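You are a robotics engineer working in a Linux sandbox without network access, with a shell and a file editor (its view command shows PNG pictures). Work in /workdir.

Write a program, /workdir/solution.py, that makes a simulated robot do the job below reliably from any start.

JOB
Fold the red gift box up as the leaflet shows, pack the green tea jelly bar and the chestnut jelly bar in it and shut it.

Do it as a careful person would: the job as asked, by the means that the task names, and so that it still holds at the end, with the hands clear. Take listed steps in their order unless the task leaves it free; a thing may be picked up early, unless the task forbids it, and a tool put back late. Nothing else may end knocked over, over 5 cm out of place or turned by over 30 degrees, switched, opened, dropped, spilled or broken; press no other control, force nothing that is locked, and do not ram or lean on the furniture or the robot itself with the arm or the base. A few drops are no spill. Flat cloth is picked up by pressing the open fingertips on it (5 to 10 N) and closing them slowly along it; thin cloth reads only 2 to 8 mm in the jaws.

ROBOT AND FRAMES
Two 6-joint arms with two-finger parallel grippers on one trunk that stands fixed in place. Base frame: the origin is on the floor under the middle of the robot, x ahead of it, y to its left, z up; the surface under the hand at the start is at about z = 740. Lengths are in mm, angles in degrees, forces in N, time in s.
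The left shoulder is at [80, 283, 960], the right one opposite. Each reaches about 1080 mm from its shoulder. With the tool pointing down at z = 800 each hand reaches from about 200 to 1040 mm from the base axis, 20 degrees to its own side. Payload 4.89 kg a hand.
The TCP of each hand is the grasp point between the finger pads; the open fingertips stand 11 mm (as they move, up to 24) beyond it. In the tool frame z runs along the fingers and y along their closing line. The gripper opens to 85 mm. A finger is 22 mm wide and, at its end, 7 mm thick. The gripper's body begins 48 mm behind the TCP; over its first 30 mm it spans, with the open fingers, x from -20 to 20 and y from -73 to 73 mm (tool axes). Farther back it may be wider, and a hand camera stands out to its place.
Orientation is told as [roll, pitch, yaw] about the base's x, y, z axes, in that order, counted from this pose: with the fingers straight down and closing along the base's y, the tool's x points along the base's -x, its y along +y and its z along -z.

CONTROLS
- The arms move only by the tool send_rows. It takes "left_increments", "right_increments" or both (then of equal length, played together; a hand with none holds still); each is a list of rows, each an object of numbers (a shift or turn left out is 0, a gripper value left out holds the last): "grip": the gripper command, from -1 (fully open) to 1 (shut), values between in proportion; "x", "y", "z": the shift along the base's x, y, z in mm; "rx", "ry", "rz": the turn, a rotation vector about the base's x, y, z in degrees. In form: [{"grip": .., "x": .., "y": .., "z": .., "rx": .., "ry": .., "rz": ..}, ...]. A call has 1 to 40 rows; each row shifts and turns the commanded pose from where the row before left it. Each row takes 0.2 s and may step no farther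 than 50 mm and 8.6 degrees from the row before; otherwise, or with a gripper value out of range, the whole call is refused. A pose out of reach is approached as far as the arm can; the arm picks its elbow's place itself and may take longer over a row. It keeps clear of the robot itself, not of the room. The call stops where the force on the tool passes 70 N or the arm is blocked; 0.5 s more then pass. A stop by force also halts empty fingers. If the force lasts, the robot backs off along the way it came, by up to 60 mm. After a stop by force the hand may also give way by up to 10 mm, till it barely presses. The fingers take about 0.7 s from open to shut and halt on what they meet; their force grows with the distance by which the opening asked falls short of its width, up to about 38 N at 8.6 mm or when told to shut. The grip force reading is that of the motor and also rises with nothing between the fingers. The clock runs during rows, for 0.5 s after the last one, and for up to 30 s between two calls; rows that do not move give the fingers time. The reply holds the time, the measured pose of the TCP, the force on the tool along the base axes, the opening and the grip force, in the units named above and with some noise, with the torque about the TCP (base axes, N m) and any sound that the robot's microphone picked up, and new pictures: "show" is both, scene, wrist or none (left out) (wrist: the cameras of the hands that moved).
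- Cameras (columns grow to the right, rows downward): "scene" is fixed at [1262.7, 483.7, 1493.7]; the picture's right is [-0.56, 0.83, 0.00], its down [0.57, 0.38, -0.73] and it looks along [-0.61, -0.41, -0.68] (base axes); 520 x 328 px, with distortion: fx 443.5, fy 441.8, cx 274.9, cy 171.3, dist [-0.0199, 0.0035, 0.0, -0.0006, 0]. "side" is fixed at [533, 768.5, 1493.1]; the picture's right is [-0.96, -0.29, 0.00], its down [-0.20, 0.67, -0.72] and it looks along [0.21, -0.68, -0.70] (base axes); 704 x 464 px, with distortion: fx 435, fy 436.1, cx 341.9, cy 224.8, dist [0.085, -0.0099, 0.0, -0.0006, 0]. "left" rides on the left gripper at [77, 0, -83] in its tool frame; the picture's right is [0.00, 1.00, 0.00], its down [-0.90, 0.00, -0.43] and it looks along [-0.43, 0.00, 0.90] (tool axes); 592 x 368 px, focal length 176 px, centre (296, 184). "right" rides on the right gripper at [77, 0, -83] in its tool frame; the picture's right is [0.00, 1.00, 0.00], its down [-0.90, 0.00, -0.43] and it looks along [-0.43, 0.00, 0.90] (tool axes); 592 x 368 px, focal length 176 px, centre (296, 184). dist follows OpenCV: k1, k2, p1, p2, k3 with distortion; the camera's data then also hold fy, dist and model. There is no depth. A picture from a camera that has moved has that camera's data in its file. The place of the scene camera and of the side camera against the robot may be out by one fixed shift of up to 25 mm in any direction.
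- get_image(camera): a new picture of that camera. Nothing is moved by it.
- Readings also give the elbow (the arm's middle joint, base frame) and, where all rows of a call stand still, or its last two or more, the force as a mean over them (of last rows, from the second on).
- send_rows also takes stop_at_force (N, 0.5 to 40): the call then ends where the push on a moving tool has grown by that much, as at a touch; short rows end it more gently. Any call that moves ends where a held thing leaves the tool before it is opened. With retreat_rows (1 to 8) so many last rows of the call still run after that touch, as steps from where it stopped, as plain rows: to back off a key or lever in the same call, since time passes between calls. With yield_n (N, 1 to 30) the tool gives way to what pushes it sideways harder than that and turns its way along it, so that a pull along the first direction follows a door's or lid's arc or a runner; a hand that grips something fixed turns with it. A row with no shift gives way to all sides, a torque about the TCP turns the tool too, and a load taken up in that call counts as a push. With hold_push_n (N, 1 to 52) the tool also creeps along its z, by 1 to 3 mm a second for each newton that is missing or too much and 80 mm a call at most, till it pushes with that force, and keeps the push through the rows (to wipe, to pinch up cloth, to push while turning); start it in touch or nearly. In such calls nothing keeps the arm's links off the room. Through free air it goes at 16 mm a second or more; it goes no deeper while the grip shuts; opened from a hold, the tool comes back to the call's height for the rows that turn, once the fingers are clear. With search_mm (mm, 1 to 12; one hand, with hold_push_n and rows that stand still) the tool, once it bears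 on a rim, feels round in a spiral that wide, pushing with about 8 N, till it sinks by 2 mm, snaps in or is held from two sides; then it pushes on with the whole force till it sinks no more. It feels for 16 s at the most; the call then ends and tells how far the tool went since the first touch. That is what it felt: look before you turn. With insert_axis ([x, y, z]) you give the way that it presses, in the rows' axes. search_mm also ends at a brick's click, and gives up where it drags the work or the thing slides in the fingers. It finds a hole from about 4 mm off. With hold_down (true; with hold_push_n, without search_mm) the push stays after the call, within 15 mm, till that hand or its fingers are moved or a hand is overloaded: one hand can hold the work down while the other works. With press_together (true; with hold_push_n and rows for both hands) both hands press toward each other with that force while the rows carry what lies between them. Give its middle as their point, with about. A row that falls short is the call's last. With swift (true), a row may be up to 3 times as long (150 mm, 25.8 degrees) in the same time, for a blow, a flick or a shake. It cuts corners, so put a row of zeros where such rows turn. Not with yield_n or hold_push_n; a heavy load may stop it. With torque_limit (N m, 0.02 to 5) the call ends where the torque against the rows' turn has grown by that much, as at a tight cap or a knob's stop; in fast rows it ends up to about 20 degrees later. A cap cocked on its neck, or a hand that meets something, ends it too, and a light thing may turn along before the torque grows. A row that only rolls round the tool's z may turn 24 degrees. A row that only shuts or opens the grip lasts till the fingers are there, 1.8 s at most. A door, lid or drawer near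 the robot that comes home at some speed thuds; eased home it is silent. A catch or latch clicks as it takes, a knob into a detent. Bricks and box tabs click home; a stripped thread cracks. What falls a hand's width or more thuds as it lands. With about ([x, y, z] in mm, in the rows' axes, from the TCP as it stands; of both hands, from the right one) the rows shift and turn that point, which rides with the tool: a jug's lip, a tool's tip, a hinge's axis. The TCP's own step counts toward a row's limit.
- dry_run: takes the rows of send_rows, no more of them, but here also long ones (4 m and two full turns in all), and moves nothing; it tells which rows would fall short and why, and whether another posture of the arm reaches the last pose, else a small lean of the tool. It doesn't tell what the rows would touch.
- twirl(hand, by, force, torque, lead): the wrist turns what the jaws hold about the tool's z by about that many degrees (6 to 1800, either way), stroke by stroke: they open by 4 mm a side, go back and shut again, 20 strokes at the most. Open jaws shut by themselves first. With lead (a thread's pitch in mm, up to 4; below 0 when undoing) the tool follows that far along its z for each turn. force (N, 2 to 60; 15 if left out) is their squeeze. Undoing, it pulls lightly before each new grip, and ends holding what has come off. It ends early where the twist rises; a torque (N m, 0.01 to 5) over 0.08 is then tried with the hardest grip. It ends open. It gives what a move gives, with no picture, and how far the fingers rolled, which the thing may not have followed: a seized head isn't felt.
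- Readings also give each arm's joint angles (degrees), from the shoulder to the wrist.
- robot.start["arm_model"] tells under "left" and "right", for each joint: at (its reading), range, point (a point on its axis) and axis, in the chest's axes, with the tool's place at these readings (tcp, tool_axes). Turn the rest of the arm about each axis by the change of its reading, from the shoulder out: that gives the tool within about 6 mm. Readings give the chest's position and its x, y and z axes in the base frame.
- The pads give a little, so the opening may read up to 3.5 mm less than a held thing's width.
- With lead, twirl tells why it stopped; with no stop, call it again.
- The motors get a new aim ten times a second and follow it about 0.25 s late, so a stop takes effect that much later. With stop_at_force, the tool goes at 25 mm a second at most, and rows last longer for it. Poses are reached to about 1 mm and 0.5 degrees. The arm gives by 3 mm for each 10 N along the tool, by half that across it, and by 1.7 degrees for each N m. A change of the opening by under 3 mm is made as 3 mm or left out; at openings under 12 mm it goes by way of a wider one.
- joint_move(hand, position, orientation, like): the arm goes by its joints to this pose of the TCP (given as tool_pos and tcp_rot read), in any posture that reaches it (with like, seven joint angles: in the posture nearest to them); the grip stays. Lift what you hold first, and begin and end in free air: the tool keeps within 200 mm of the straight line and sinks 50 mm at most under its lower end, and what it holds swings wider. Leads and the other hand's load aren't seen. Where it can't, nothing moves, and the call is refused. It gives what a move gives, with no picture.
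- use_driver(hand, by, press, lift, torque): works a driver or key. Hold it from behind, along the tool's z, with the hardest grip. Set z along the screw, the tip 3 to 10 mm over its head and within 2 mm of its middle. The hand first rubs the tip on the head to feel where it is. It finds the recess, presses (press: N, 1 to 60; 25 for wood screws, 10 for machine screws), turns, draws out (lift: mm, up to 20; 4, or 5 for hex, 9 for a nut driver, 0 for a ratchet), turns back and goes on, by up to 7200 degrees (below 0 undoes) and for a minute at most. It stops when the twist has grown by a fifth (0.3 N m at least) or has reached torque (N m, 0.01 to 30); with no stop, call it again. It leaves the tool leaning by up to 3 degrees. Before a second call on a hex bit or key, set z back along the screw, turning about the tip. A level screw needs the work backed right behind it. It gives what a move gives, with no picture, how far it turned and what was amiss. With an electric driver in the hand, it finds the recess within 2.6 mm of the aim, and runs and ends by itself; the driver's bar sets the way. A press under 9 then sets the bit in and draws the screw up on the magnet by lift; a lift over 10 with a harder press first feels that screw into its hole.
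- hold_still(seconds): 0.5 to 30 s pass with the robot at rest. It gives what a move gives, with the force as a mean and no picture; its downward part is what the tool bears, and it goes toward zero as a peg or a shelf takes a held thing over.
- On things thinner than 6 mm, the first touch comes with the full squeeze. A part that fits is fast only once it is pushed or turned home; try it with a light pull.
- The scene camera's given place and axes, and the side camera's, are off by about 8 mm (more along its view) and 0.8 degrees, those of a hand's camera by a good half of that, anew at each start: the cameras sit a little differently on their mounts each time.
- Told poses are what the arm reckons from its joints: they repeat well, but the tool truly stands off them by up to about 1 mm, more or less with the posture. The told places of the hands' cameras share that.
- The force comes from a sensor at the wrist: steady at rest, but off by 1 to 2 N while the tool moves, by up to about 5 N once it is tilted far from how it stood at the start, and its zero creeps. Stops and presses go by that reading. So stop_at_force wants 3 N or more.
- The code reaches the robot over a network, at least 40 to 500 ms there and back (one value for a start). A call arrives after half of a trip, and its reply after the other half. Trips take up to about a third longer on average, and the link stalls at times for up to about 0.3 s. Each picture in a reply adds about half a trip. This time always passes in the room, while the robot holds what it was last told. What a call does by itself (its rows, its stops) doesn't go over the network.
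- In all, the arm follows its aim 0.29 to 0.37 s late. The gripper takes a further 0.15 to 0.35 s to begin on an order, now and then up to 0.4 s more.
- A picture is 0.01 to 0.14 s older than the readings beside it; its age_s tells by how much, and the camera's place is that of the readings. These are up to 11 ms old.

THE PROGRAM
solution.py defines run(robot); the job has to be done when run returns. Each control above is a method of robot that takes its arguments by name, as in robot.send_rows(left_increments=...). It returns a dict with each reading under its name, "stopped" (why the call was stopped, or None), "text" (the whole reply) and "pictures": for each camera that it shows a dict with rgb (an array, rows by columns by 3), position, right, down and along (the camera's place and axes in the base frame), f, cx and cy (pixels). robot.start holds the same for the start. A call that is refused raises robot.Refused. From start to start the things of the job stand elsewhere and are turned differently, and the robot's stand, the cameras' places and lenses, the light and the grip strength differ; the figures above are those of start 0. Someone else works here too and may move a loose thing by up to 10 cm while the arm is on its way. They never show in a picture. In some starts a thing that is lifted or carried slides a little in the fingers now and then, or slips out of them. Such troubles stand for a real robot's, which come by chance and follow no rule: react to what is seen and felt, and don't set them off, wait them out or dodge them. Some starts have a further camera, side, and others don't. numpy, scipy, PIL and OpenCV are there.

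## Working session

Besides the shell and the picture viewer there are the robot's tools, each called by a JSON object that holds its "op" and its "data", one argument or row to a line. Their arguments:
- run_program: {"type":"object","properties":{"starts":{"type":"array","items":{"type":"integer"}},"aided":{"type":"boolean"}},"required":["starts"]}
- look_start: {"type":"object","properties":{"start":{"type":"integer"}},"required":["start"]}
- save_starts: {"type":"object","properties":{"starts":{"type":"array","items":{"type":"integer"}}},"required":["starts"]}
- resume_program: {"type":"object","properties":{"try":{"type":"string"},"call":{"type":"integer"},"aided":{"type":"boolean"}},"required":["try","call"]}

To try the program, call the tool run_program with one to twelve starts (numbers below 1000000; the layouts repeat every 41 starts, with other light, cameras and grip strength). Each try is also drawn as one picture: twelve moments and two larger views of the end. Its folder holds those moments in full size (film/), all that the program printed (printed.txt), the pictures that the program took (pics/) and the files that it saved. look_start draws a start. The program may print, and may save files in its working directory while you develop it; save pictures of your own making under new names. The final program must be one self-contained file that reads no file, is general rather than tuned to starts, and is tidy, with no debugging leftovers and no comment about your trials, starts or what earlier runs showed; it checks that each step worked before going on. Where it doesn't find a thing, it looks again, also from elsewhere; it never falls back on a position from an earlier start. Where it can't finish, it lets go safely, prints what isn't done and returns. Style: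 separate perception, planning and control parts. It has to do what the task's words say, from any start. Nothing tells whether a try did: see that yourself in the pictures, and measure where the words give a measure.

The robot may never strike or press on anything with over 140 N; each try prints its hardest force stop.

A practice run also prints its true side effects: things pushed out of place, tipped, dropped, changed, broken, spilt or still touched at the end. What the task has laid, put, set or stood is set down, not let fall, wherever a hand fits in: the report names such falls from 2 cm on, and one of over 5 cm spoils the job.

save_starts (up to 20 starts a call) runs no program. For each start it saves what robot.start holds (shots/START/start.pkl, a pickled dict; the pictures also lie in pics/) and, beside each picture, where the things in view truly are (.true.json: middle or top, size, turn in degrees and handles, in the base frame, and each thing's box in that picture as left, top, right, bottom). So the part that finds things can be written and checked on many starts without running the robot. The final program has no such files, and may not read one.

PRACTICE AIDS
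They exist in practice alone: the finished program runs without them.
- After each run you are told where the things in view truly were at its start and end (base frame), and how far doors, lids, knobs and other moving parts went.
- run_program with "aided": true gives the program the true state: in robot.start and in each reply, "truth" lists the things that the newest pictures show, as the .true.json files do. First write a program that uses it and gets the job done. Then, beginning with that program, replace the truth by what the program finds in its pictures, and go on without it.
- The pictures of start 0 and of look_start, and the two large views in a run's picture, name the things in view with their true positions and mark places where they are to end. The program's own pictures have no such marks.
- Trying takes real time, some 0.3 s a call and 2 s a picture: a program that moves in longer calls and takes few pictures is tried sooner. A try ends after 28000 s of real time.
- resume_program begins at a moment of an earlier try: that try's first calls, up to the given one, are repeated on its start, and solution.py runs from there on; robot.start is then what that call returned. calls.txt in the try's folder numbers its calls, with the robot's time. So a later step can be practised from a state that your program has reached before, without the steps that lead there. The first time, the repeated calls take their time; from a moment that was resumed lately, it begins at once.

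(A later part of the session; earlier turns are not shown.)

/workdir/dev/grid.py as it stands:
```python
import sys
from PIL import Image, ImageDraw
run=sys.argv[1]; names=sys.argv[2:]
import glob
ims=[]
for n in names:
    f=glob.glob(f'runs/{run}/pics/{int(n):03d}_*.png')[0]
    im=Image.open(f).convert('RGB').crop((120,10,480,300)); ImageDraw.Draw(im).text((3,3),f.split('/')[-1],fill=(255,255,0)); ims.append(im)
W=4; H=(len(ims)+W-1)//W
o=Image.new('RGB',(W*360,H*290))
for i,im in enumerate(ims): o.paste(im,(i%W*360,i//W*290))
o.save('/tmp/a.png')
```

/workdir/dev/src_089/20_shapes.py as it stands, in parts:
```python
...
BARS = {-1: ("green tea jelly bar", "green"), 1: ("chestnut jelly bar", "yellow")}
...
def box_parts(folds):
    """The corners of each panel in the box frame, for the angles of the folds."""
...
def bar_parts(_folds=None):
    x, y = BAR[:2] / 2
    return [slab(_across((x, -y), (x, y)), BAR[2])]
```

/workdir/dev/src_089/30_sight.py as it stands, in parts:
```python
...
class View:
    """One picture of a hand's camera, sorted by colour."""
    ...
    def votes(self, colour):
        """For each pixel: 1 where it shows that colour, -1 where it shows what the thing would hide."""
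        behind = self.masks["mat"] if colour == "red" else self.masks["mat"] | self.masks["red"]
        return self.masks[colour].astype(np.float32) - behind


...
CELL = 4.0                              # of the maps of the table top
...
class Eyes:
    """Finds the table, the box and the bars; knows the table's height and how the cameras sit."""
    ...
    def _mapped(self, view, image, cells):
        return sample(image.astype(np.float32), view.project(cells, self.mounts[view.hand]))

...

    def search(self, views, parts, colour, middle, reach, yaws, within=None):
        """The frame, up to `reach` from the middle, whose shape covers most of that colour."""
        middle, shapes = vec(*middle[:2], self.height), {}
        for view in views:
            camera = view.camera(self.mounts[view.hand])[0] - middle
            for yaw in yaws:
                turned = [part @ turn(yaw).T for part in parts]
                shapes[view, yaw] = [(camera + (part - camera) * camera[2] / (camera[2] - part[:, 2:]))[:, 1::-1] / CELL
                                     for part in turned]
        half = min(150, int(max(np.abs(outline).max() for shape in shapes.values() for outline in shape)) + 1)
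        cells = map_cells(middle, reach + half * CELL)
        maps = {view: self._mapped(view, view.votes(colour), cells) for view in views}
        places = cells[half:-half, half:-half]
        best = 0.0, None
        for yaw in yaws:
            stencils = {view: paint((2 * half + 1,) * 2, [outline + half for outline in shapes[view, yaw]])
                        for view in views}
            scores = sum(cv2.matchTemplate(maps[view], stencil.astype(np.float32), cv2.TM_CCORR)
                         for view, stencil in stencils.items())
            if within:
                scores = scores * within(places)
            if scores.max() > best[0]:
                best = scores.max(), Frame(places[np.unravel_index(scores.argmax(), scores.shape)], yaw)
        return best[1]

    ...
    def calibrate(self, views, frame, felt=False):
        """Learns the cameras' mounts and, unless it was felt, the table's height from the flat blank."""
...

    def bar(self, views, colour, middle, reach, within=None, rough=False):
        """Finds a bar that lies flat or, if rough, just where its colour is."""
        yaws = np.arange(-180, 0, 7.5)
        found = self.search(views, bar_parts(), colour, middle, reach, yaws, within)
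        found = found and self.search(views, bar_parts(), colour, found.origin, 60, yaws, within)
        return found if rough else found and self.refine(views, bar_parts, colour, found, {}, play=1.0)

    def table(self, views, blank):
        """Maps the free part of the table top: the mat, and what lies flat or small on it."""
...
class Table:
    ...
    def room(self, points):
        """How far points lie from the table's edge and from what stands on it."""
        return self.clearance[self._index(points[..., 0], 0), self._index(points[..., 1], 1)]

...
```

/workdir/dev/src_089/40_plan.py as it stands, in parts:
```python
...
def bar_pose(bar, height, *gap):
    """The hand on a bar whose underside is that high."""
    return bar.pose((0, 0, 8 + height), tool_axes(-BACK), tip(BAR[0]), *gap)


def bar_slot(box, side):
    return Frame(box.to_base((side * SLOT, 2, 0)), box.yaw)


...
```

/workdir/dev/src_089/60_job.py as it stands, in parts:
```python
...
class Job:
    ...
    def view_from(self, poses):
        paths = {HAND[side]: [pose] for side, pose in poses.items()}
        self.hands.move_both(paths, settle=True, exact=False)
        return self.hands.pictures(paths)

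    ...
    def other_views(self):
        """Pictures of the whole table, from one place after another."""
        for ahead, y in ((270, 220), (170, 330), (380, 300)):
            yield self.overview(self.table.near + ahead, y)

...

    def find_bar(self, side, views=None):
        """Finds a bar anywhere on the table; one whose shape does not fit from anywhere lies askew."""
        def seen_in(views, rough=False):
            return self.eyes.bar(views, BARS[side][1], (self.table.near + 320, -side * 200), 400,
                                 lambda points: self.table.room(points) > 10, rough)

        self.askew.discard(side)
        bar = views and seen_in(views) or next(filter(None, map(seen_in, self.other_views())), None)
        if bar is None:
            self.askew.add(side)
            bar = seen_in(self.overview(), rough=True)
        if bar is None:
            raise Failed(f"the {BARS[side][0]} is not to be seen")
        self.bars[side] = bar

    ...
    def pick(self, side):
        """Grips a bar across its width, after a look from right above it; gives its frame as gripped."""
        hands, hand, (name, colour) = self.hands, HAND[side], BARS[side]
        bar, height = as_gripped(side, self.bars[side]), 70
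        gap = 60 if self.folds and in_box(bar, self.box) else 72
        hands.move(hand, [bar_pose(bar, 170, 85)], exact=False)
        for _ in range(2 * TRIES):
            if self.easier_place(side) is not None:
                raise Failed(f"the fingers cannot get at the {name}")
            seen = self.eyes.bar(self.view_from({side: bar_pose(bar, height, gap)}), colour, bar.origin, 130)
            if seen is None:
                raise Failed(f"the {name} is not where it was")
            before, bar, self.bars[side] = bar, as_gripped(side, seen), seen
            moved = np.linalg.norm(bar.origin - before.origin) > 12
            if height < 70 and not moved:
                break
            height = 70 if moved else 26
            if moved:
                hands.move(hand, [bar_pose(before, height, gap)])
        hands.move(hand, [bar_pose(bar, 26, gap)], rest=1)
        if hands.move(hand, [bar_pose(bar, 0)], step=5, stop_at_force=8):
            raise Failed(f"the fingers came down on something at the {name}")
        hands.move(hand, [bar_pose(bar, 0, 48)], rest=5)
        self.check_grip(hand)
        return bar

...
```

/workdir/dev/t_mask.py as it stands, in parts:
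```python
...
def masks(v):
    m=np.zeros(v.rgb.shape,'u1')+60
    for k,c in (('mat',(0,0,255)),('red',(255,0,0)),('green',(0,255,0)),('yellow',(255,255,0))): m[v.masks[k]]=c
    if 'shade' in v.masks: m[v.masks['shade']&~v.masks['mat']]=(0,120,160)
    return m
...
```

View /tmp/b.png

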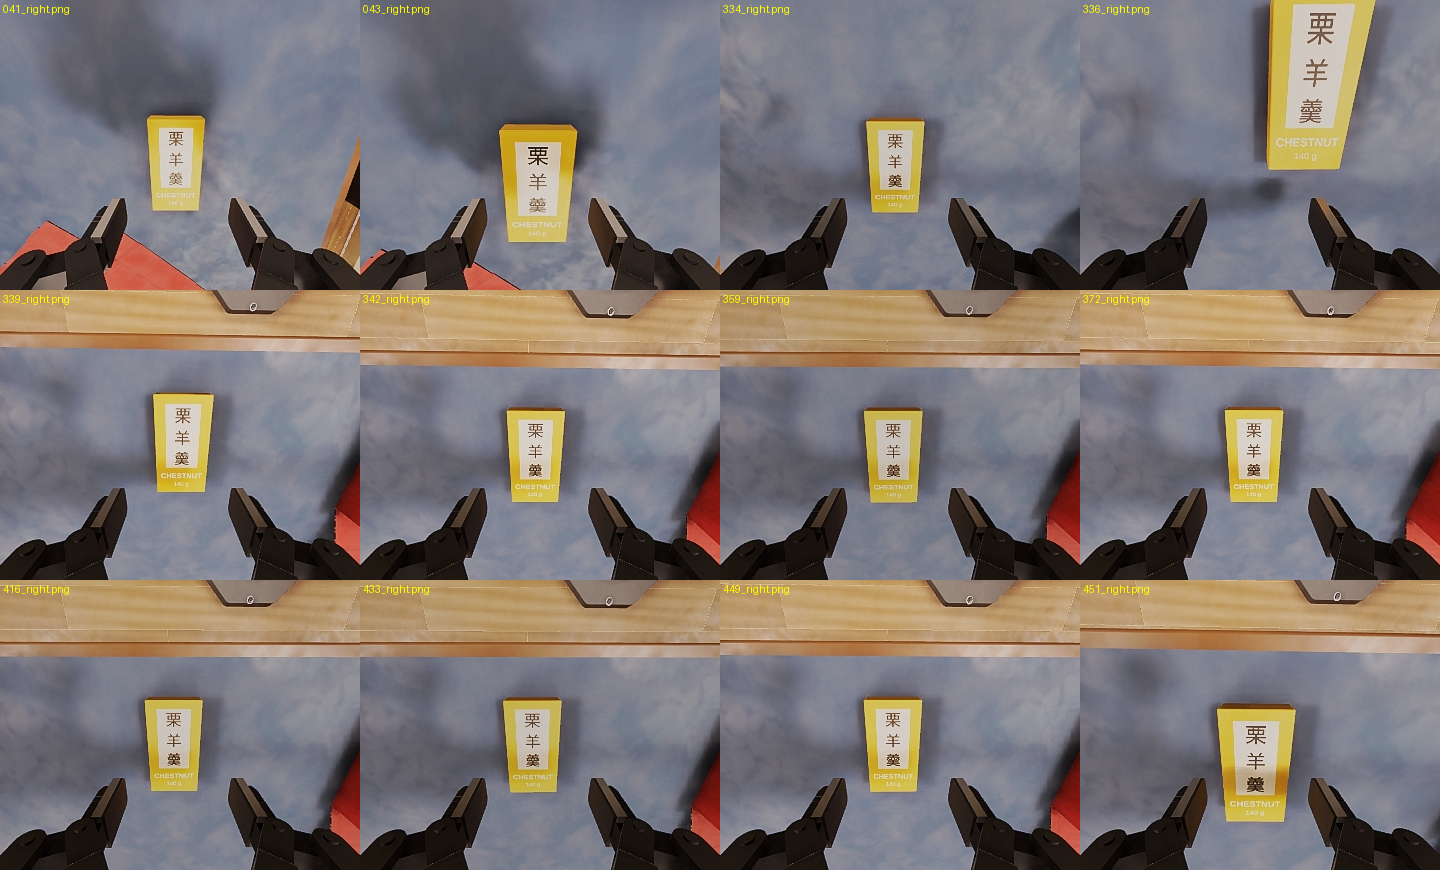

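View /tmp/c.png

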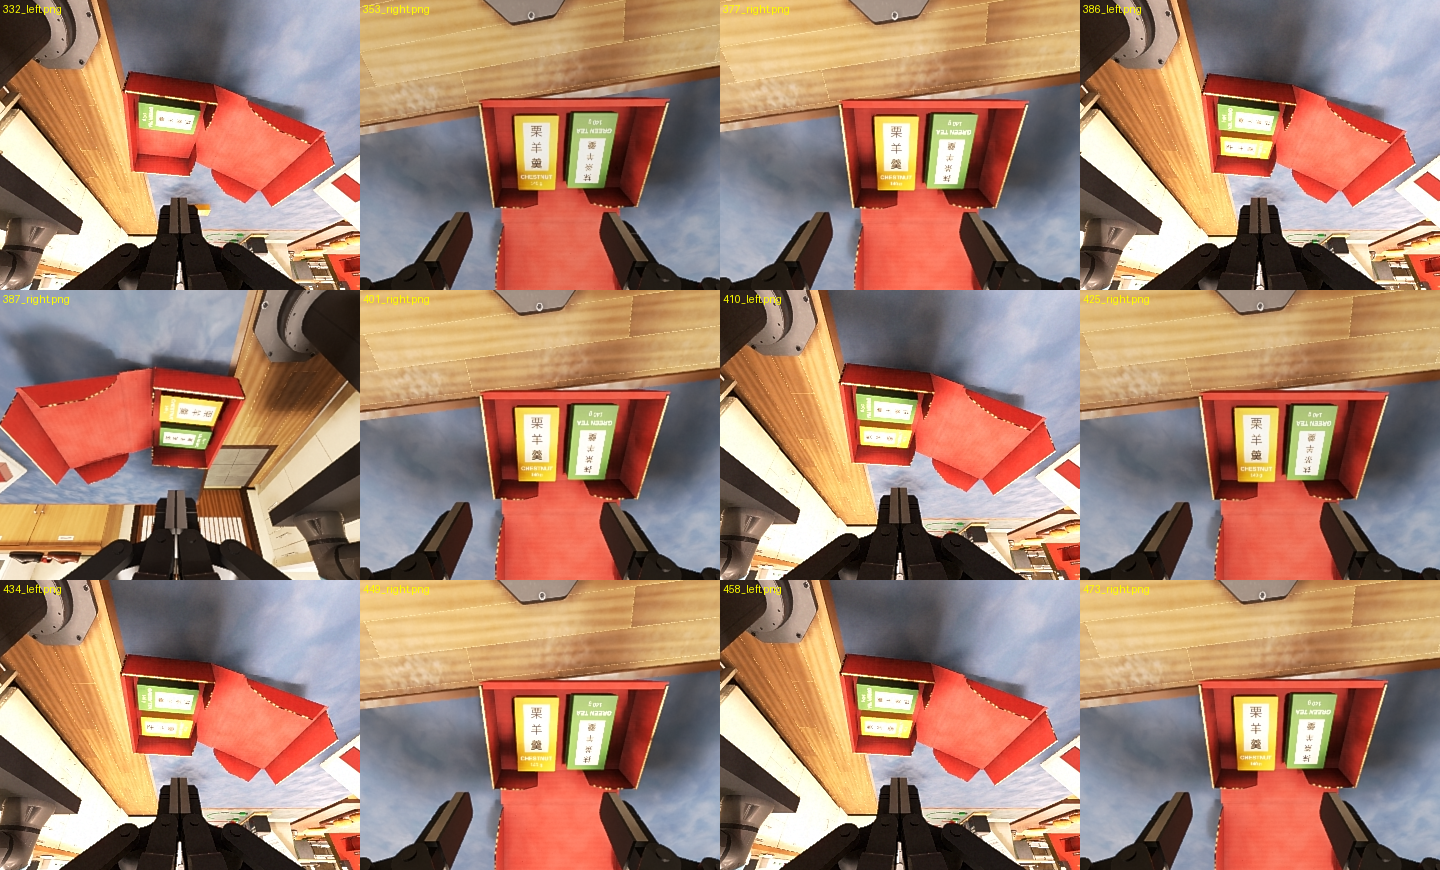

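View /tmp/d.png

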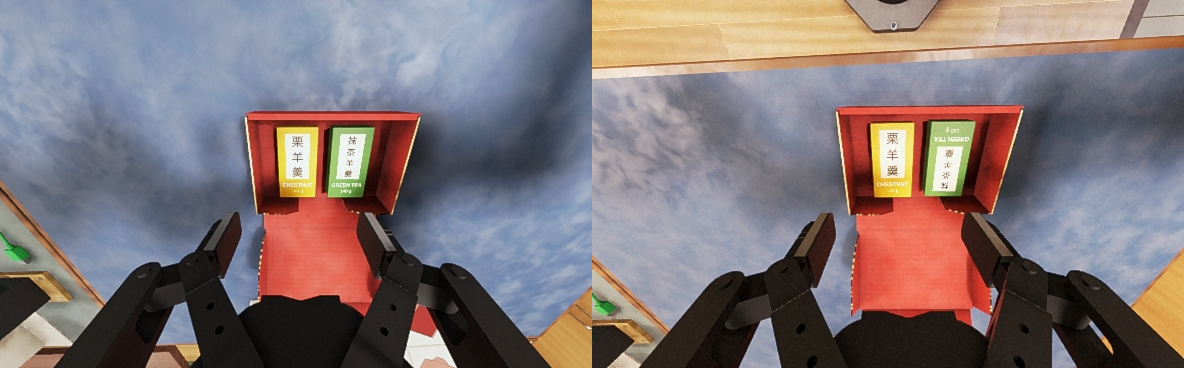

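```bash
cd /workdir; cat runs/089_start3014/pics/342_right.json; echo; cat src/20_shapes.py | sed -n 1,200p | grep -n -A12 "def bar_parts"; grep -n -A14 -E "^def (bar_pose|bar_slot|as_gripped|easier_place|in_box|carry_path|look_pose|overview_pose)" src/40_plan.py; grep -n -A32 "^class Places" src/40_plan.py
```

```text
{"position": [461.2, -299.4, 923.2], "right": [-0.01, 0.9999, 0.0024], "down": [0.9031, 0.0079, 0.4295], "along": [0.4293, 0.0065, -0.9032], "f": 176.1, "cx": 296.0, "cy": 184.0, "age_s": 0.126}
61:def bar_parts(_folds=None):
62-    x, y = BAR[:2] / 2
63-    return [slab(_across((x, -y), (x, y)), BAR[2])]
37:def overview_pose(side, x, height, y=220):
38-    return vec(x, -side * y, height + 390), DOWN, 85
39-
40-
41:def look_pose(side, middle):
42-    return Frame(middle, SQUARE).pose((side * 110, 0, 215), outward(side, 30), TIP, 0)
43-
44-
45-def reaching_pose(side, point):
46-    """The shut fingers on a point, leaning toward their shoulder so as to reach far."""
47-    return Frame(point, 0).pose((0, 0, 0), tool_axes(vec(-0.3, -side, 0), vec(-0.25, -0.15 * side, 1)), TIP, 0)
48-
49-
50-class Places:
51-    """Where the box lies for each stage, between the table's edge and what stands behind."""
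52-
53-    def __init__(self, table, height):
54-        def behind(y):
55-            return table.far(y + np.arange(-100, 101, CELL)).min()
--
119:def as_gripped(side, bar):
120-    """The bar's frame, turned by half a turn where that takes the camera away from the table's middle."""
121-    easy = SQUARE + 35 * side
122-    return Frame(bar.origin, easy + wrap(bar.yaw - easy, 180))
123-
124-
125:def bar_pose(bar, height, *gap):
126-    """The hand on a bar whose underside is that high."""
127-    return bar.pose((0, 0, 8 + height), tool_axes(-BACK), tip(BAR[0]), *gap)
128-
129-
130:def bar_slot(box, side):
131-    return Frame(box.to_base((side * SLOT, 2, 0)), box.yaw)
132-
133-
134:def in_box(bar, box):
135-    return np.all(np.abs(box.from_base(bar.origin)[:2]) < (91, 64))
136-
137-
138:def easier_place(side, bar, box, walls, askew):
139-    """Where to drag a bar that is too far off, too close to a wall or askew; None if it can be gripped."""
140-    def around(x, y):
141-        return box.from_base(bar.to_base(slab(_across((x, -y), (x, y)), 0)))[:, :2]
142-
143-    from_shoulder = (bar.origin - SHOULDER * (1, -side, 1)) * (1, 1, 0)
144-    distance, (x, y, _) = np.linalg.norm(from_shoulder), box.from_base(bar.origin)
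145-    if distance > UPRIGHT_REACH:
146-        return bar.origin - from_shoulder * (1 - (UPRIGHT_REACH - 50) / distance)
147-    if walls and in_box(bar, box):
148-        hemmed_in = side * x < 28 or np.any(np.abs(around(39, 11) - (0, 2)) > (86, 57))
149-        return bar_slot(box, side).origin if askew or hemmed_in else None
150-    hemmed_in = walls and np.all(np.abs(around(75, 20) - (0, 85)) < (95, 155), 1).any()
151-    return box.to_base((np.sign(x) * max(BESIDE, abs(x) + 40), y, 0)) if askew or hemmed_in else None
152-
--
159:def carry_path(bar, box, side):
160-    """Takes a bar low over the table to the box, and over its wall to above its place."""
161-    def abreast(x, height):
162-        return bar_pose(Frame(box.to_base((x, 2, 0)), box.yaw), height)
163-
164-    start, slot = box.from_base(bar.origin)[0], side * SLOT
165-    if in_box(bar, box):
166-        return [bar_pose(bar, 12), abreast(slot, 12)]
167-    beside = np.sign(start) * BESIDE
168-    return [bar_pose(bar, 12), abreast(np.sign(start) * max(abs(start), BESIDE), 12), abreast(beside, 12),
169-            abreast(beside, 66), abreast(slot, 66)]
170-
171-
172-class Panel:
173-    """The paths that raise a panel lying on the table, with the narrow face of the shut fingers."""
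50:class Places:
51-    """Where the box lies for each stage, between the table's edge and what stands behind."""
52-
53-    def __init__(self, table, height):
54-        def behind(y):
55-            return table.far(y + np.arange(-100, 101, CELL)).min()
56-
57-        y = max(np.arange(-60, 61, 20), key=lambda y: min(behind(y) - table.near, 500) - 0.2 * abs(y))
58-        near, far = table.near, behind(y)
59-        if far - near > 478:
60-            tray = min(max(EASY_X, near + 190), far - 298)
61-        else:
62-            tray = min(near + 139, far - 298)   # the inner wall's edge stands well out over the table's
63-        lid = min(far - 365, max(EASY_X - 55, near + 38))
64-        shut = max(lid, min(EASY_X - 30, far - 275))
65-        self.tray, self.lid, self.shut = (Frame((x, y, height), SQUARE) for x in (tray, lid, shut))
66-
67-
68-def blank_rim():
69-    """Points along the convex outline of the flat blank."""
70-    corners = cv2.convexHull(np.concatenate(box_parts({}))[:, :2].astype(np.float32))[:, 0]
71-    rim = np.concatenate([np.linspace(a, b, 12) for a, b in zip(corners, np.roll(corners, -1, 0))])
72-    return np.pad(rim, ((0, 0), (0, 1)))
73-
74-
75-def sweep(start, goal, table):
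76-    """The frames through which the flat blank is slid and turned to the goal."""
77-    middle, rim, angle = vec(0, 55, 0), blank_rim(), wrap(goal.yaw - start.yaw)
78-    angle += np.clip(0.4 * angle, -9, 9)    # the fingertips slip a little
79-    frames, near = [start], min(table.near, goal.to_base(rim)[:, 0].min())
80-    for share in np.linspace(0, 1, int(abs(angle) / 8) + 3)[1:]:
81-        yaw = start.yaw + share * angle
82-        origin = (1 - share) * start.to_base(middle) + share * goal.to_base(middle) - turn(yaw) @ middle
```

```bash
cd /workdir; cat > dev/replay.py <<'EOF'
import sys,json,glob,numpy as np
from PIL import Image
sys.path.insert(0,'/workdir')
import importlib.util
def load(path=None):
    src=''.join(open(f).read() for f in sorted(glob.glob((path or '/workdir/src')+'/*.py')))
    import types; m=types.ModuleType('S'); exec(compile(src,'S','exec'),m.__dict__); return m
np.set_printoptions(suppress=True,precision=1,linewidth=200)
def view(S,run,n):
    f=glob.glob(f'/workdir/runs/{run}/pics/{n:03d}_*.png')[0]
    p=json.load(open(f[:-3]+'json')); p['rgb']=np.array(Image.open(f).convert('RGB'))
    return S.View(f.split('_')[-1][:-4],p)
def nums(run): return sorted(int(f.split('/')[-1][:3]) for f in glob.glob(f'/workdir/runs/{run}/pics/*.png') if '/000_' not in f)
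def eyes(S,run):
    n=nums(run)[:6]; v=[view(S,run,i) for i in n]; e=S.Eyes(740.0)
    b=e.search(v[:4],S.box_parts({}),'red',(700,0),360,np.arange(-180,180,4))
    b=e.calibrate(v[:4],b); t=e.table(v[:4],b); b=e.calibrate(v,b); e.height=740.0; b=e.calibrate(v,b,felt=True)
    return e,e.table(v[:4],b),b
EOF
cat > /tmp/t.py <<'EOF'
sys_path=__import__('sys').path; sys_path.insert(0,'/workdir/dev')
from replay import *
S=load()
run='089_start3014'; e,t,b=eyes(S,run); print(e.mounts,t.near)
f0=e._fit
def fit(*a):
    r=f0(*a); print('   fit',r[0],round(r[1],2)); return r
e._fit=fit
for n in (334,336,339,342,359,372,416,433,449,451):
    v=view(S,run,n); print(n); r=e.bar([v],'yellow',(540,-300,740),130); print('  ',r and (r.origin,r.yaw))
run='089_start3018'; e,t,b=eyes(S,run); print(e.mounts,t.near)
for n in (353,377,401,425,449,473):
    v=view(S,run,n)
    for side in (-1,1):
        r=e.bar([v],S.BARS[side][1],(t.near+320,-side*200),400,lambda p:t.room(p)>10); print(n,side,r and (r.origin,r.yaw,round(e.agreement,2)))
EOF
python3 /tmp/t.py
```

```text
{'left': array([ 0.4, -3. , -5.5, -0. ,  0. ,  0.2]), 'right': array([-1.6,  1.2,  0.6,  0. ,  0.4, -0.1])} 452.0
334
   fit [ 623.7 -341.6  738.7  -89.9] 1.0
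   (array([ 623.7, -341.6,  740. ]), -89.88717831415816)
336
   fit [ 551.1 -306.5  738.2  -89.5] 1.0
   (array([ 551.1, -306.5,  740. ]), -89.46659010227191)
339
   fit [ 537.3 -299.   738.7  -89.7] 1.0
   (array([ 537.3, -299. ,  740. ]), -89.65030450079429)
342
   fit [ 424.5 -332.1  740.  -181.4] 0.05
   None
359
   fit [ 425.  -324.8  740.  -180.7] 0.1
   None
372
   fit [ 426.5 -321.5  740.  -178.7] 0.08
   None
416
   fit [ 426.1 -328.   740.  -179.1] 0.06
   None
433
   fit [ 424.7 -330.3  740.  -181.2] 0.06
   None
449
   fit [ 425.2 -322.   740.  -180.5] 0.08
   None
451
   fit [ 537.7 -299.   738.1  -89.7] 1.0
   (array([ 537.7, -299. ,  740. ]), -89.71276738485226)
{'left': array([-2.4, -1.4,  1.1,  0.1, -0.1,  0.3]), 'right': array([-0.5, -5.8,  2.9, -0.5, -0.1,  0.2])} 504.0
353 -1 (array([566.8,  32.8, 740. ]), -98.44487830474462, np.float64(1.35))
353 1 None
377 -1 (array([564.9,  24.2, 740. ]), -97.67898328430296, np.float64(1.24))
377 1 None
401 -1 (array([562.4,  16.5, 740. ]), -96.15963598305277, np.float64(1.23))
401 1 None
425 -1 (array([562. ,   7.7, 740. ]), -96.16774716891561, np.float64(1.28))
425 1 None
449 -1 (array([562.,   3., 740.]), -96.16122610771944, np.float64(1.25))
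449 1 None
473 -1 (array([562.1,  -0.5, 740. ]), -96.02003087260992, np.float64(1.31))
473 1 None
```

```bash
cd /workdir; nproc; sed -n 152,158p src/40_plan.py; cat > /tmp/t.py <<'EOF'
sys_path=__import__('sys').path; sys_path.insert(0,'/workdir/dev')
from replay import *
S=load()
run='089_start3018'; e,t,b=eyes(S,run); print(e.mounts,t.near)
f0=e._fit
def fit(*a):
    r=f0(*a); print('   fit',r[0],round(r[1],2)); return r
e._fit=fit
for ns in ((353,),(355,356),(358,359),(377,),(379,380),(382,383),(475,476),(478,479)):
    v=[view(S,run,n) for n in ns]
    for side in (1,):
        r=e.bar(v,S.BARS[side][1],(t.near+320,-side*200),400,lambda p:t.room(p)>10); print(ns,side,r and (r.origin,r.yaw,round(e.agreement,2)))
EOF
python3 /tmp/t.py; sed -n 350,400p runs/089_start3018/calls.txt | tr '\n' ';'
```

```text
2


def fence_path(box, side):
    """A hand goes down beside the box, so that it stays where it is while a bar is dragged in it."""
    return [reaching_pose(side, box.to_base((side * x, 0, z))) for x, z in ((135, 190), (125, 20), (106, 20))]


{'left': array([-2.4, -1.4,  1.1,  0.1, -0.1,  0.3]), 'right': array([-0.5, -5.8,  2.9, -0.5, -0.1,  0.2])} 504.0
   fit [468.3 -57.8 740.  -35.7] 0.03
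(353,) 1 None
   fit [557.1 -36.2 742.1 -98.2] 0.51
(355, 356) 1 None
   fit [559.8 -25.7 741.5 -99.2] 0.56
(358, 359) 1 (array([559.8, -25.7, 740. ]), -99.24469174375535, np.float64(0.56))
   fit [465.2 -34.4 740.1 -96.1] 0.12
(377,) 1 None
   fit [556.7 -44.8 742.  -97.2] 0.51
(379, 380) 1 None
   fit [558.7 -34.5 741.7 -98.5] 0.6
(382, 383) 1 (array([558.7, -34.5, 740. ]), -98.54292628054587, np.float64(0.6))
   fit [555.1 -69.7 741.9 -95.6] 0.53
(475, 476) 1 None
   fit [557.5 -61.3 742.2 -96.6] 0.58
(478, 479) 1 (array([557.5, -61.3, 740. ]), -96.57286487782447, np.float64(0.58))
350 680.4 s get_image;351 683.9 s send_rows;352 685.5 s send_rows;353 685.7 s get_image;354 689.6 s send_rows;355 689.8 s get_image;356 690.1 s get_image;357 692.3 s send_rows;358 692.5 s get_image;359 692.8 s get_image;360 696.6 s send_rows;361 696.8 s get_image;362 697.1 s get_image;363 700.9 s send_rows;364 702.9 s send_rows;365 704.7 s send_rows;366 710.0 s send_rows;367 711.6 s send_rows;368 712.8 s send_rows;369 714.7 s send_rows;370 716.6 s send_rows;371 718.6 s send_rows;372 718.8 s get_image;373 719.1 s get_image;374 722.8 s send_rows;375 724.4 s send_rows;376 724.6 s get_image;377 728.5 s send_rows;378 728.7 s get_image;379 729.0 s get_image;380 731.2 s send_rows;381 731.4 s get_image;382 731.6 s get_image;383 735.5 s send_rows;384 735.7 s get_image;385 736.0 s get_image;386 739.8 s send_rows;387 741.8 s send_rows;388 743.6 s send_rows;389 749.0 s send_rows;390 750.6 s send_rows;391 751.8 s send_rows;392 753.6 s send_rows;393 755.6 s send_rows;394 757.6 s send_rows;395 757.8 s get_image;396 758.1 s get_image;397 761.7 s send_rows;398 763.2 s send_rows;399 763.5 s get_image;400 767.3 s send_rows;
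```

```bash
cd /workdir; python3 - <<'EOF'
import re
def sub(f,a,b):
    s=open(f).read(); assert s.count(a)==1,(f,a,s.count(a)); open(f,'w').write(s.replace(a,b))
f='src/30_sight.py'
sub(f,'''    def search(self, views, parts, colour, middle, reach, yaws, within=None):
        """The frame, up to `reach` from the middle, whose shape covers most of that colour."""''','''    def search(self, views, parts, colour, middle, reach, yaws, table=None):
        """The frame, up to `reach` from the middle, whose shape covers most of that colour.

        Given the table, it counts only what shows over that: wood around it can look like a bar.
        """''')
sub(f,'''        maps = {view: self._mapped(view, view.votes(colour), cells) for view in views}
''','''        counted = table.room(cells) > CELL if table else True
        maps = {view: counted * self._mapped(view, view.votes(colour), cells) for view in views}
''')
sub(f,'''            if within:
                scores = scores * within(places)
''','''            if table:
                scores = scores * (table.room(places) > 10)
''')
sub(f,'''    def bar(self, views, colour, middle, reach, within=None, rough=False):''','''    def bar(self, views, colour, middle, reach, table, rough=False):''')
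sub(f,'''middle, reach, yaws, within)
        found = found and self.search(views, bar_parts(), colour, found.origin, 60, yaws, within)''','''middle, reach, yaws, table)
        found = found and self.search(views, bar_parts(), colour, found.origin, 60, yaws, table)''')
f='src/60_job.py'
sub(f,'''            return self.eyes.bar(views, BARS[side][1], (self.table.near + 320, -side * 200), 400,
                                 lambda points: self.table.room(points) > 10, rough)''','''            return self.eyes.bar(views, BARS[side][1], (self.table.near + 320, -side * 200), 400, self.table, rough)''')
sub(f,'''            seen = self.eyes.bar(self.view_from({side: bar_pose(bar, height, gap)}), colour, bar.origin, 130)
''','''            views = self.view_from({side: bar_pose(bar, height, gap)})
            seen = self.eyes.bar(views, colour, bar.origin, 130, self.table)
''')
sub('src/40_plan.py','(106, 20))]','(102, 20))]')
EOF
cat > /tmp/t.py <<'EOF'
sys_path=__import__('sys').path; sys_path.insert(0,'/workdir/dev')
from replay import *
import cv2; cv2.setNumThreads(1)
S=load(); O=load('/workdir/dev/src_089')
for run in sys.argv[1:]:
  try: e,t,b=eyes(S,run)
  except Exception as x: print(run,'no calib'); continue
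  o=O.Eyes(740.0); o.mounts=e.mounts
  N=nums(run); cnt=0; same=0
  for n in N[6:]:
    if n-1 in N or n+1 in N: continue
    v=view(S,run,n)
    if abs(v.axes[2,2]+0.903)>0.01: continue
    inside=v.position[2]>960
    sides=((-1,) if v.hand=='left' else (-1,1)) if inside else ((-1,) if v.hand=='left' else (1,))
    for side in sides:
        c=S.BARS[side][1]
        if inside:
            a=e.bar([v],c,(t.near+320,-side*200),400,t); b=o.bar([v],c,(t.near+320,-side*200),400,lambda p:t.room(p)>10)
        else:
            m=v.position+77*np.array([*v.axes[:2,2],0])/0.43
            a=e.bar([v],c,m,130,t); b=o.bar([v],c,m,130)
        cnt+=1
        if a and b and np.linalg.norm(a.origin-b.origin)<0.7: same+=1
        else: print(run,n,c,'inside' if inside else 'pick','new',a and (a.origin[:2],round(a.yaw),round(e.agreement,2)),'old',b and (b.origin[:2],round(b.yaw)),flush=True)
  print(run,same,'/',cnt,flush=True)
EOF
R=($(ls -d runs/089_* runs/071_* runs/060_* runs/055_* | xargs -n1 basename)); (python3 /tmp/t.py ${R[@]:0:20} > /tmp/o1.txt 2>&1 &  python3 /tmp/t.py ${R[@]:20} > /tmp/o2.txt 2>&1; wait); cat /tmp/o1.txt /tmp/o2.txt
```

```text
055_start40 7 / 7
055_start41 306 green inside new None old None
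055_start41 9 / 10
055_start43 18 / 18
055_start44 7 / 7
055_start46 9 / 9
055_start47 15 / 15
055_start48 7 / 7
055_start51 7 / 7
055_start52 292 green inside new None old None
055_start52 8 / 9
055_start55 285 green pick new None old None
055_start55 11 / 12
060_start1000 9 / 9
060_start1001 9 / 9
060_start1002 11 / 11
060_start1003 313 green inside new None old None
060_start1003 8 / 9
060_start1004 4 / 4
060_start1005 355 green inside new None old None
060_start1005 20 / 21
060_start1006 7 / 7
060_start1007 7 / 7
060_start1008 9 / 9
060_start1009 11 / 11
071_start3000 409 green inside new None old None
071_start3000 6 / 7
071_start3001 10 / 10
071_start3002 15 / 15
071_start3003 9 / 9
071_start3004 9 / 9
071_start3005 361 green inside new None old None
071_start3005 10 / 11
071_start3006 298 green inside new None old None
071_start3006 11 / 12
071_start3007 12 / 12
071_start3008 9 / 9
071_start3009 16 / 16
089_start3010 15 / 15
089_start3011 11 / 11
089_start3012 9 / 9
089_start3013 11 / 11
089_start3014 342 yellow pick new (array([ 539.3, -299.1]), -90, np.float64(0.83)) old None
089_start3014 359 yellow pick new (array([ 539.3, -299. ]), -90, np.float64(0.82)) old None
089_start3014 372 yellow pick new (array([ 539. , -299.1]), -90, np.float64(0.84)) old None
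089_start3014 407 green inside new None old None
089_start3014 416 yellow pick new (array([ 539.3, -299.1]), -90, np.float64(0.83)) old None
089_start3014 423 green inside new None old None
089_start3014 433 yellow pick new (array([ 538.9, -298.9]), -90, np.float64(0.84)) old None
089_start3014 440 green inside new None old None
089_start3014 449 yellow pick new (array([ 539.1, -299.3]), -90, np.float64(0.83)) old None
089_start3014 22 / 31
089_start3015 7 / 7
089_start3016 7 / 7
089_start3017 9 / 9
089_start3018 353 yellow inside new (array([560.3, -37.2]), -99, np.float64(1.33)) old None
089_start3018 377 yellow inside new (array([559.5, -45.9]), -98, np.float64(1.25)) old None
089_start3018 401 yellow inside new (array([558.8, -53.9]), -96, np.float64(1.22)) old None
089_start3018 425 yellow inside new (array([558.1, -62.6]), -96, np.float64(1.28)) old None
089_start3018 449 yellow inside new (array([558.6, -67.4]), -96, np.float64(1.11)) old None
089_start3018 473 yellow inside new (array([558.9, -70.8]), -96, np.float64(1.24)) old None
089_start3018 15 / 21
089_start3019 9 / 9
```

```bash
cd /workdir; cat > /tmp/t.py <<'EOF'
sys_path=__import__('sys').path; sys_path.insert(0,'/workdir/dev')
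from replay import *
import cv2
S=load()
L=[('055_start41',306),('055_start52',292),('060_start1003',313),('060_start1005',355),('071_start3000',409),('071_start3005',361),('071_start3006',298),('089_start3014',407)]
o=Image.new('RGB',(4*400,4*260))
for i,(run,n) in enumerate(L):
    e,t,b=eyes(S,run); f0=e._fit; res=[]
    def fit(*a):
        r=f0(*a); res.append(r); return r
    e._fit=fit
    v=view(S,run,n); e.bar([v],'green',(t.near+320,200),400,t); print(run,n,v.hand,res)
    im=v.rgb.astype(np.uint8); m=(im*0.4).astype(np.uint8); m[v.masks['green']]=(0,255,0); m[v.masks['hand']]=(0,0,255)
    for j,x in enumerate((im,m)):
        o.paste(Image.fromarray(x).crop((200,90,400,220)).resize((400,260),Image.NEAREST),(i%4*400,(i//4*2+j)*260))
o.save('/tmp/a.png')
EOF
python3 /tmp/t.py
```

```text
055_start41 306 left [(array([ 500. ,  520. ,  740. , -127.5]), np.float64(0.0))]
055_start52 292 left [(array([ 516. ,  424. ,  740. , -157.5]), np.float64(0.0))]
060_start1003 313 left [(array([552. , 556. , 740. , -52.5]), np.float64(0.0))]
060_start1005 355 left [(array([940., 452., 740., -75.]), np.float64(0.0))]
071_start3000 409 right [(array([1088. ,  144. ,  740. ,  -22.5]), np.float64(0.0))]
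071_start3005 361 left [(array([ 628.,  528.,  740., -105.]), np.float64(0.0))]
071_start3006 298 left [(array([532., 524., 740., -75.]), np.float64(0.0))]
089_start3014 407 right [(array([ 520. ,  456. ,  740. , -142.5]), np.float64(0.0))]
```

View /tmp/a.png

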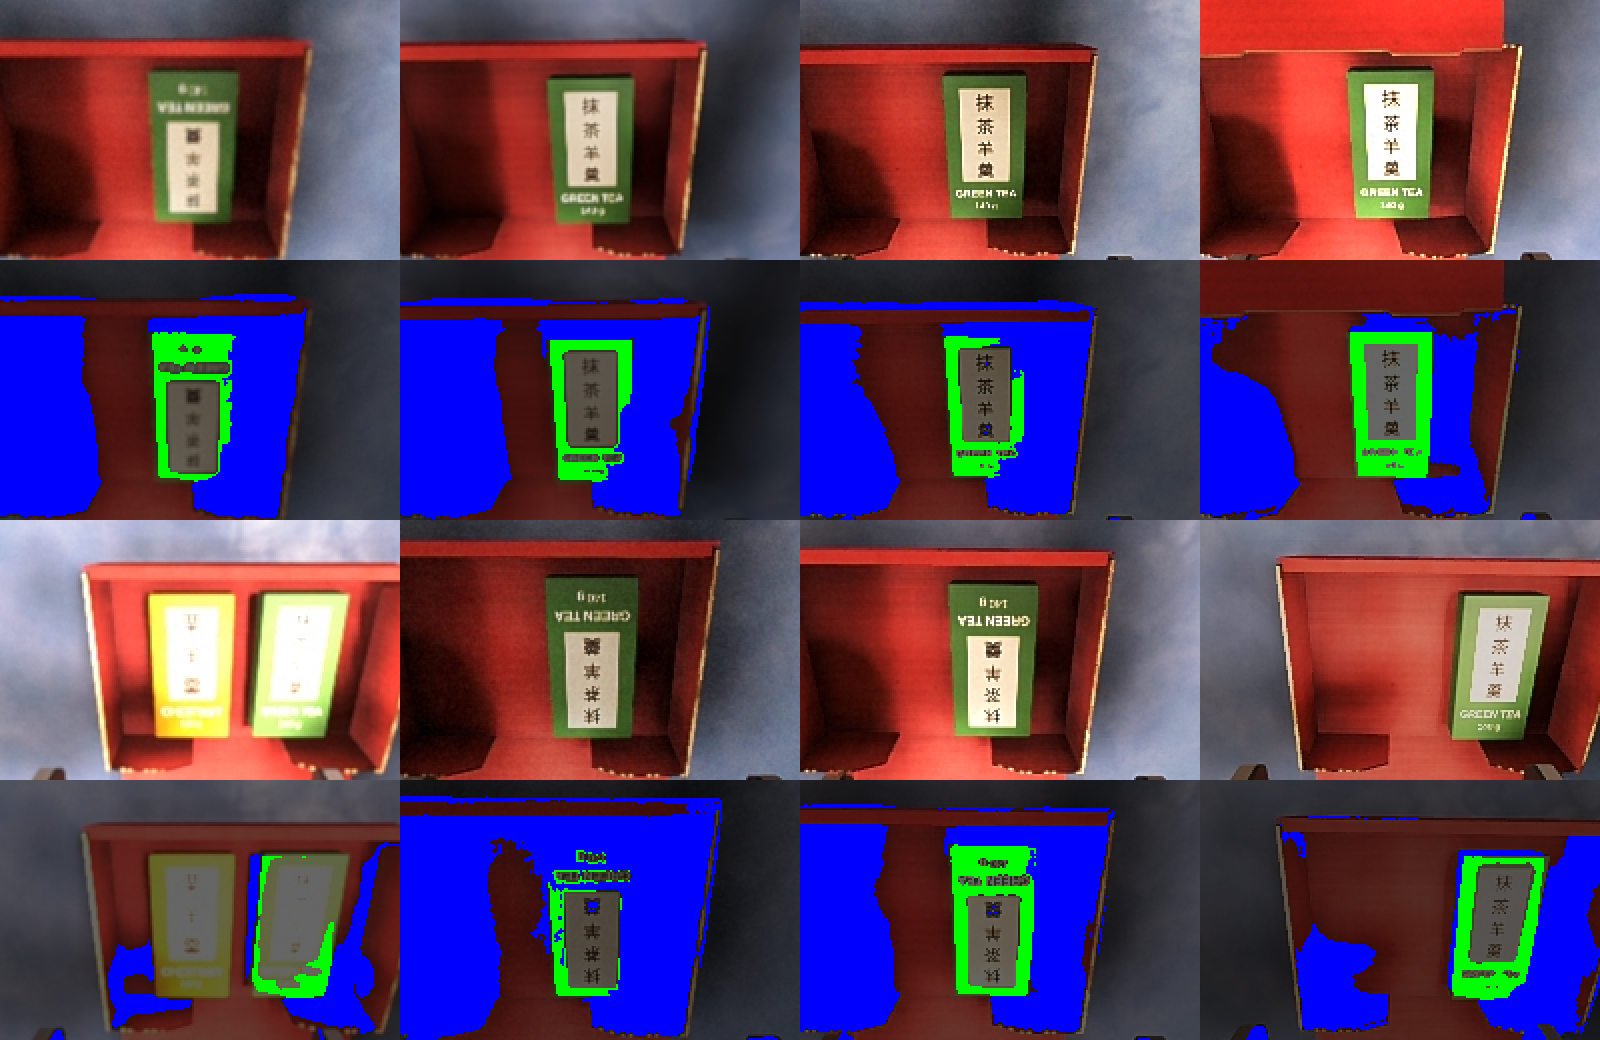

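```bash
cd /workdir; python3 - <<'EOF'
def sub(f,a,b):
    s=open(f).read(); assert s.count(a)==1,(f,a,s.count(a)); open(f,'w').write(s.replace(a,b))
f='src/60_job.py'
sub(f,'''    def find_bar(self, side, views=None):
        """Finds a bar anywhere on the table; one whose shape does not fit from anywhere lies askew."""
''','''    def find_bar(self, side, views, expected=None):
        """Finds a bar where it is expected or anywhere on the table; one whose shape never fits lies askew."""
''')
sub(f,'''        bar = views and seen_in(views) or next(filter(None, map(seen_in, self.other_views())), None)
''','''        bar = (expected and self.eyes.bar(views, BARS[side][1], expected.origin, 60, self.table) or seen_in(views)
               or next(filter(None, map(seen_in, self.other_views())), None))
''')
sub(f,'''        for side in sides:
            self.find_bar(side, views)

''','''        for side in sides:
            self.find_bar(side, views, bar_slot(self.box, side))

''')
EOF
grep -n "find_bar" src/*.py; cat > /tmp/t.py <<'EOF'
sys_path=__import__('sys').path; sys_path.insert(0,'/workdir/dev')
from replay import *
import cv2; cv2.setNumThreads(1)
S=load()
for run in sys.argv[1:]:
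  try: e,t,b=eyes(S,run)
  except Exception as x: print(run,'no calib'); continue
  N=nums(run); line=run[4:]
  for n in N[6:]:
    if n-1 in N or n+1 in N: continue
    v=view(S,run,n)
    if abs(v.axes[2,2]+0.903)>0.01 or v.position[2]<960: continue
    m=v.position+77*np.array([*v.axes[:2,2],0])/0.43
    line+=f' | {n}{v.hand[0]}'
    for side in (-1,1):
        c=S.BARS[side][1]; mine=(side==-1)==(v.hand=='left')
        p=m if mine else m-side*70*v.axes[:,0]*np.sign(v.axes[1,0])
        a=e.bar([v],c,p,60,t); ag=e.agreement; b=e.bar([v],c,(t.near+320,-side*200),400,t)
        tag='' if (a and b and np.linalg.norm(a.origin-b.origin)<1) or not(a or b) else '+' if not b else '!!' if not a else f'D{np.linalg.norm(a.origin-b.origin):.0f}'
        line+=f' {c[0]}{tag}'+(f'{np.linalg.norm((a.origin-p)[:2]):.0f}' if a else f'-({ag:.1f})')
  print(line,flush=True)
EOF
R=($(ls -d runs/089_* runs/071_* runs/060_* runs/055_* | xargs -n1 basename)); (python3 /tmp/t.py ${R[@]:0:20} > /tmp/o1.txt 2>&1 &  python3 /tmp/t.py ${R[@]:20} > /tmp/o2.txt 2>&1; wait); cat /tmp/o1.txt /tmp/o2.txt
```

```text
src/60_job.py:79:    def find_bar(self, side, views, expected=None):
src/60_job.py:201:                        self.find_bar(side, views)
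src/60_job.py:326:            self.find_bar(side, views, bar_slot(self.box, side))
start40 | 271l g2 y!!-(1.7) | 295r g2 y1
start41 | 283l g!!-(0.0) y!!-(0.7) | 306l g+1 y!!-(0.0) | 330r g3 y3
start43 | 300l g!!-(0.0) y!!-(0.7) | 323l g4 y!!-(2.4) | 349r g5 y!!-(2.4) | 372r g5 y1
start44 | 57l g!!-(0.0) y!!-(1.1) | 59r g!!-(1.0) y!!-(1.0)
start46 | 320l g4 y!!-(2.3) | 344r g4 y1
start47 | 69l g!!-(0.0) y!!-(1.0) | 71r g!!-(1.0) y!!-(1.0) | 335l g!!-(1.0) y!!-(1.0) | 358l g2 y!!-(2.4) | 381r g4 y3
start48 | 284l g3 y!!-(2.9) | 308r g2 y2
start51 | 286l g3 y!!-(2.8) | 309r g2 y1
start52 | 292l g+4 y!!-(0.0) | 319r g4 y3
start55 | 292l g!!-(0.0) y!!-(0.9) | 316l g3 y!!-(2.4) | 339r g4 y2
start1000 | 306l g2 y-(1.6) | 330r g2 y1
start1001 | 314l g2 y!!-(2.3) | 338r g2 y2
start1002 | 326l g1 y!!-(1.7) | 349r g6 y2
start1003 | 313l g+2 y!!-(0.0) | 337r g1 y3
start1004
start1005 | 355l g+1 y-(0.0) | 381r g3 y2 | 433r g15 y16 | 471r g3 y18 | 512r g4 y6
start1006 | 282l g1 y!!-(1.8) | 306r g3 y3
start1007 | 295l g3 y!!-(2.3) | 318r g3 y1
start1008 | 317l g1 y-(2.7) | 340r g1 y1
start1009 | 356l g2 y!!-(2.2) | 379r g4 y1
start3000 | 386l g2 y!!-(2.4) | 409r g+2 y2
start3001 | 33l g114 y!!-(1.0) | 35r g!!-(1.0) y!!-(0.8) | 272l g1 y!!-(2.4) | 295r g2 y2
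start3002 | 326l g2 y!!-(2.4) | 346r g5 y!!-(1.7) | 369r g5 y2
start3003 | 282l g1 y!!-(2.5) | 311r g4 y3
start3004 | 293l g2 y-(2.7) | 316r g3 y3
start3005 | 361l g+2 y!!-(0.0) | 388r g3 y1
start3006 | 35l g!!-(0.0) y!!-(1.0) | 37r g!!-(1.0) y!!-(0.8) | 298l g+1 y!!-(0.0) | 325r g4 y2
start3007 | 40l g!!-(0.0) y!!-(1.0) | 42r g!!-(1.0) y!!-(1.0) | 315l g1 y!!-(2.4) | 339r g4 y2
start3008 | 370l g2 y!!-(2.0) | 393r g2 y1
start3009 | 385l g!!-(0.0) y-(1.0) | 409l g5 y-(1.2) | 433r g7 y!!-(1.2) | 456r g5 yD51
start3010 | 40l g!!-(0.0) y!!-(1.0) | 42r g!!-(1.0) y!!-(1.0) | 70l g!!-(1.0) y!!-(1.0) | 72r g!!-(1.0) y!!-(1.0) | 349l g2 y!!-(2.4) | 373r g2 y2
start3011 | 317l g1 y!!-(2.0) | 340r g4 y1
start3012 | 316l g3 y!!-(2.4) | 339r g4 y2
start3013 | 330l g1 y!!-(1.6) | 354r g2 y2
start3014 | 327l g4 y!!-(2.0) | 349r g3 y!!-(1.7) | 366r g3 y!!-(1.7) | 380r g4 y!!-(1.6) | 407r g+5 y!!-(0.0) | 423r g+4 y!!-(0.0) | 440r g+4 y!!-(0.0) | 466r g4 y1
start3015 | 290l g2 y!!-(2.4) | 313r g3 y4
start3016 | 297l g1 y!!-(2.4) | 321r g5 y3
start3017 | 343l g1 y-(2.1) | 366r g3 y4
start3018 | 330l g2 y!!-(1.2) | 353r g3 y1 | 377r g2 y2 | 401r g1 y3 | 425r g1 y3 | 449r g1 y3 | 473r g2 y2
start3019 | 286l g3 y!!-(2.3) | 309r g6 y3
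```

```bash
cd /workdir; python3 - <<'EOF'
import sys; sys.path.insert(0,'dev')
from replay import *
N=nums('089_start3017'); print([ (a,b) for a,b in zip(N,N[1:]) if b-a>20]); print(N)
EOF
python3 dev/grid.py 089_start3010 118 148 149 158 163 165; sed -n 110,165p runs/089_start3010/calls.txt | awk '{printf "%s:%s:%s ",$1,$2,substr($4,1,3)}'
```

```text
[(91, 121), (208, 232)]
[3, 4, 7, 8, 10, 11, 19, 20, 24, 26, 39, 40, 43, 44, 53, 54, 56, 57, 66, 67, 70, 71, 80, 81, 85, 91, 121, 122, 125, 131, 137, 138, 141, 147, 158, 159, 162, 168, 179, 180, 183, 188, 199, 200, 203, 208, 232, 233, 236, 243, 253, 254, 257, 265, 275, 276, 279, 284, 296, 297, 300, 305, 315, 316, 318, 319, 322, 323, 326, 328, 339, 340, 343, 345, 346, 349, 351, 362, 363, 366, 368, 369, 383, 384, 386, 387]
110:216.1:sen 111:217.9:sen 112:220.3:sen 113:222.7:sen 114:224.6:sen 115:233.1:sen 116:235.3:sen 117:235.8:get 118:236.4:get 119:239.4:sen 120:241.0:sen 121:241.5:get 122:243.4:sen 123:245.6:sen 124:247.7:sen 125:249.3:sen 126:249.8:get 127:252.7:sen 128:258.5:sen 129:260.1:sen 130:262.3:sen 131:262.7:get 132:263.3:get 133:266.3:sen 134:267.9:sen 135:268.3:get 136:270.3:sen 137:272.5:sen 138:274.5:sen 139:276.2:sen 140:276.6:get 141:285.9:sen 142:292.9:sen 143:302.0:sen 144:311.1:sen 145:313.2:sen 146:314.8:sen 147:318.4:sen 148:318.8:get 149:319.6:get 150:322.7:sen 151:324.3:sen 152:324.8:get 153:326.8:sen 154:329.0:sen 155:331.0:sen 156:332.6:sen 157:333.0:get 158:342.4:sen 159:349.6:sen 160:358.6:sen 161:367.7:sen 162:369.7:sen 163:371.3:sen 164:375.1:sen 165:375.5:get 
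```

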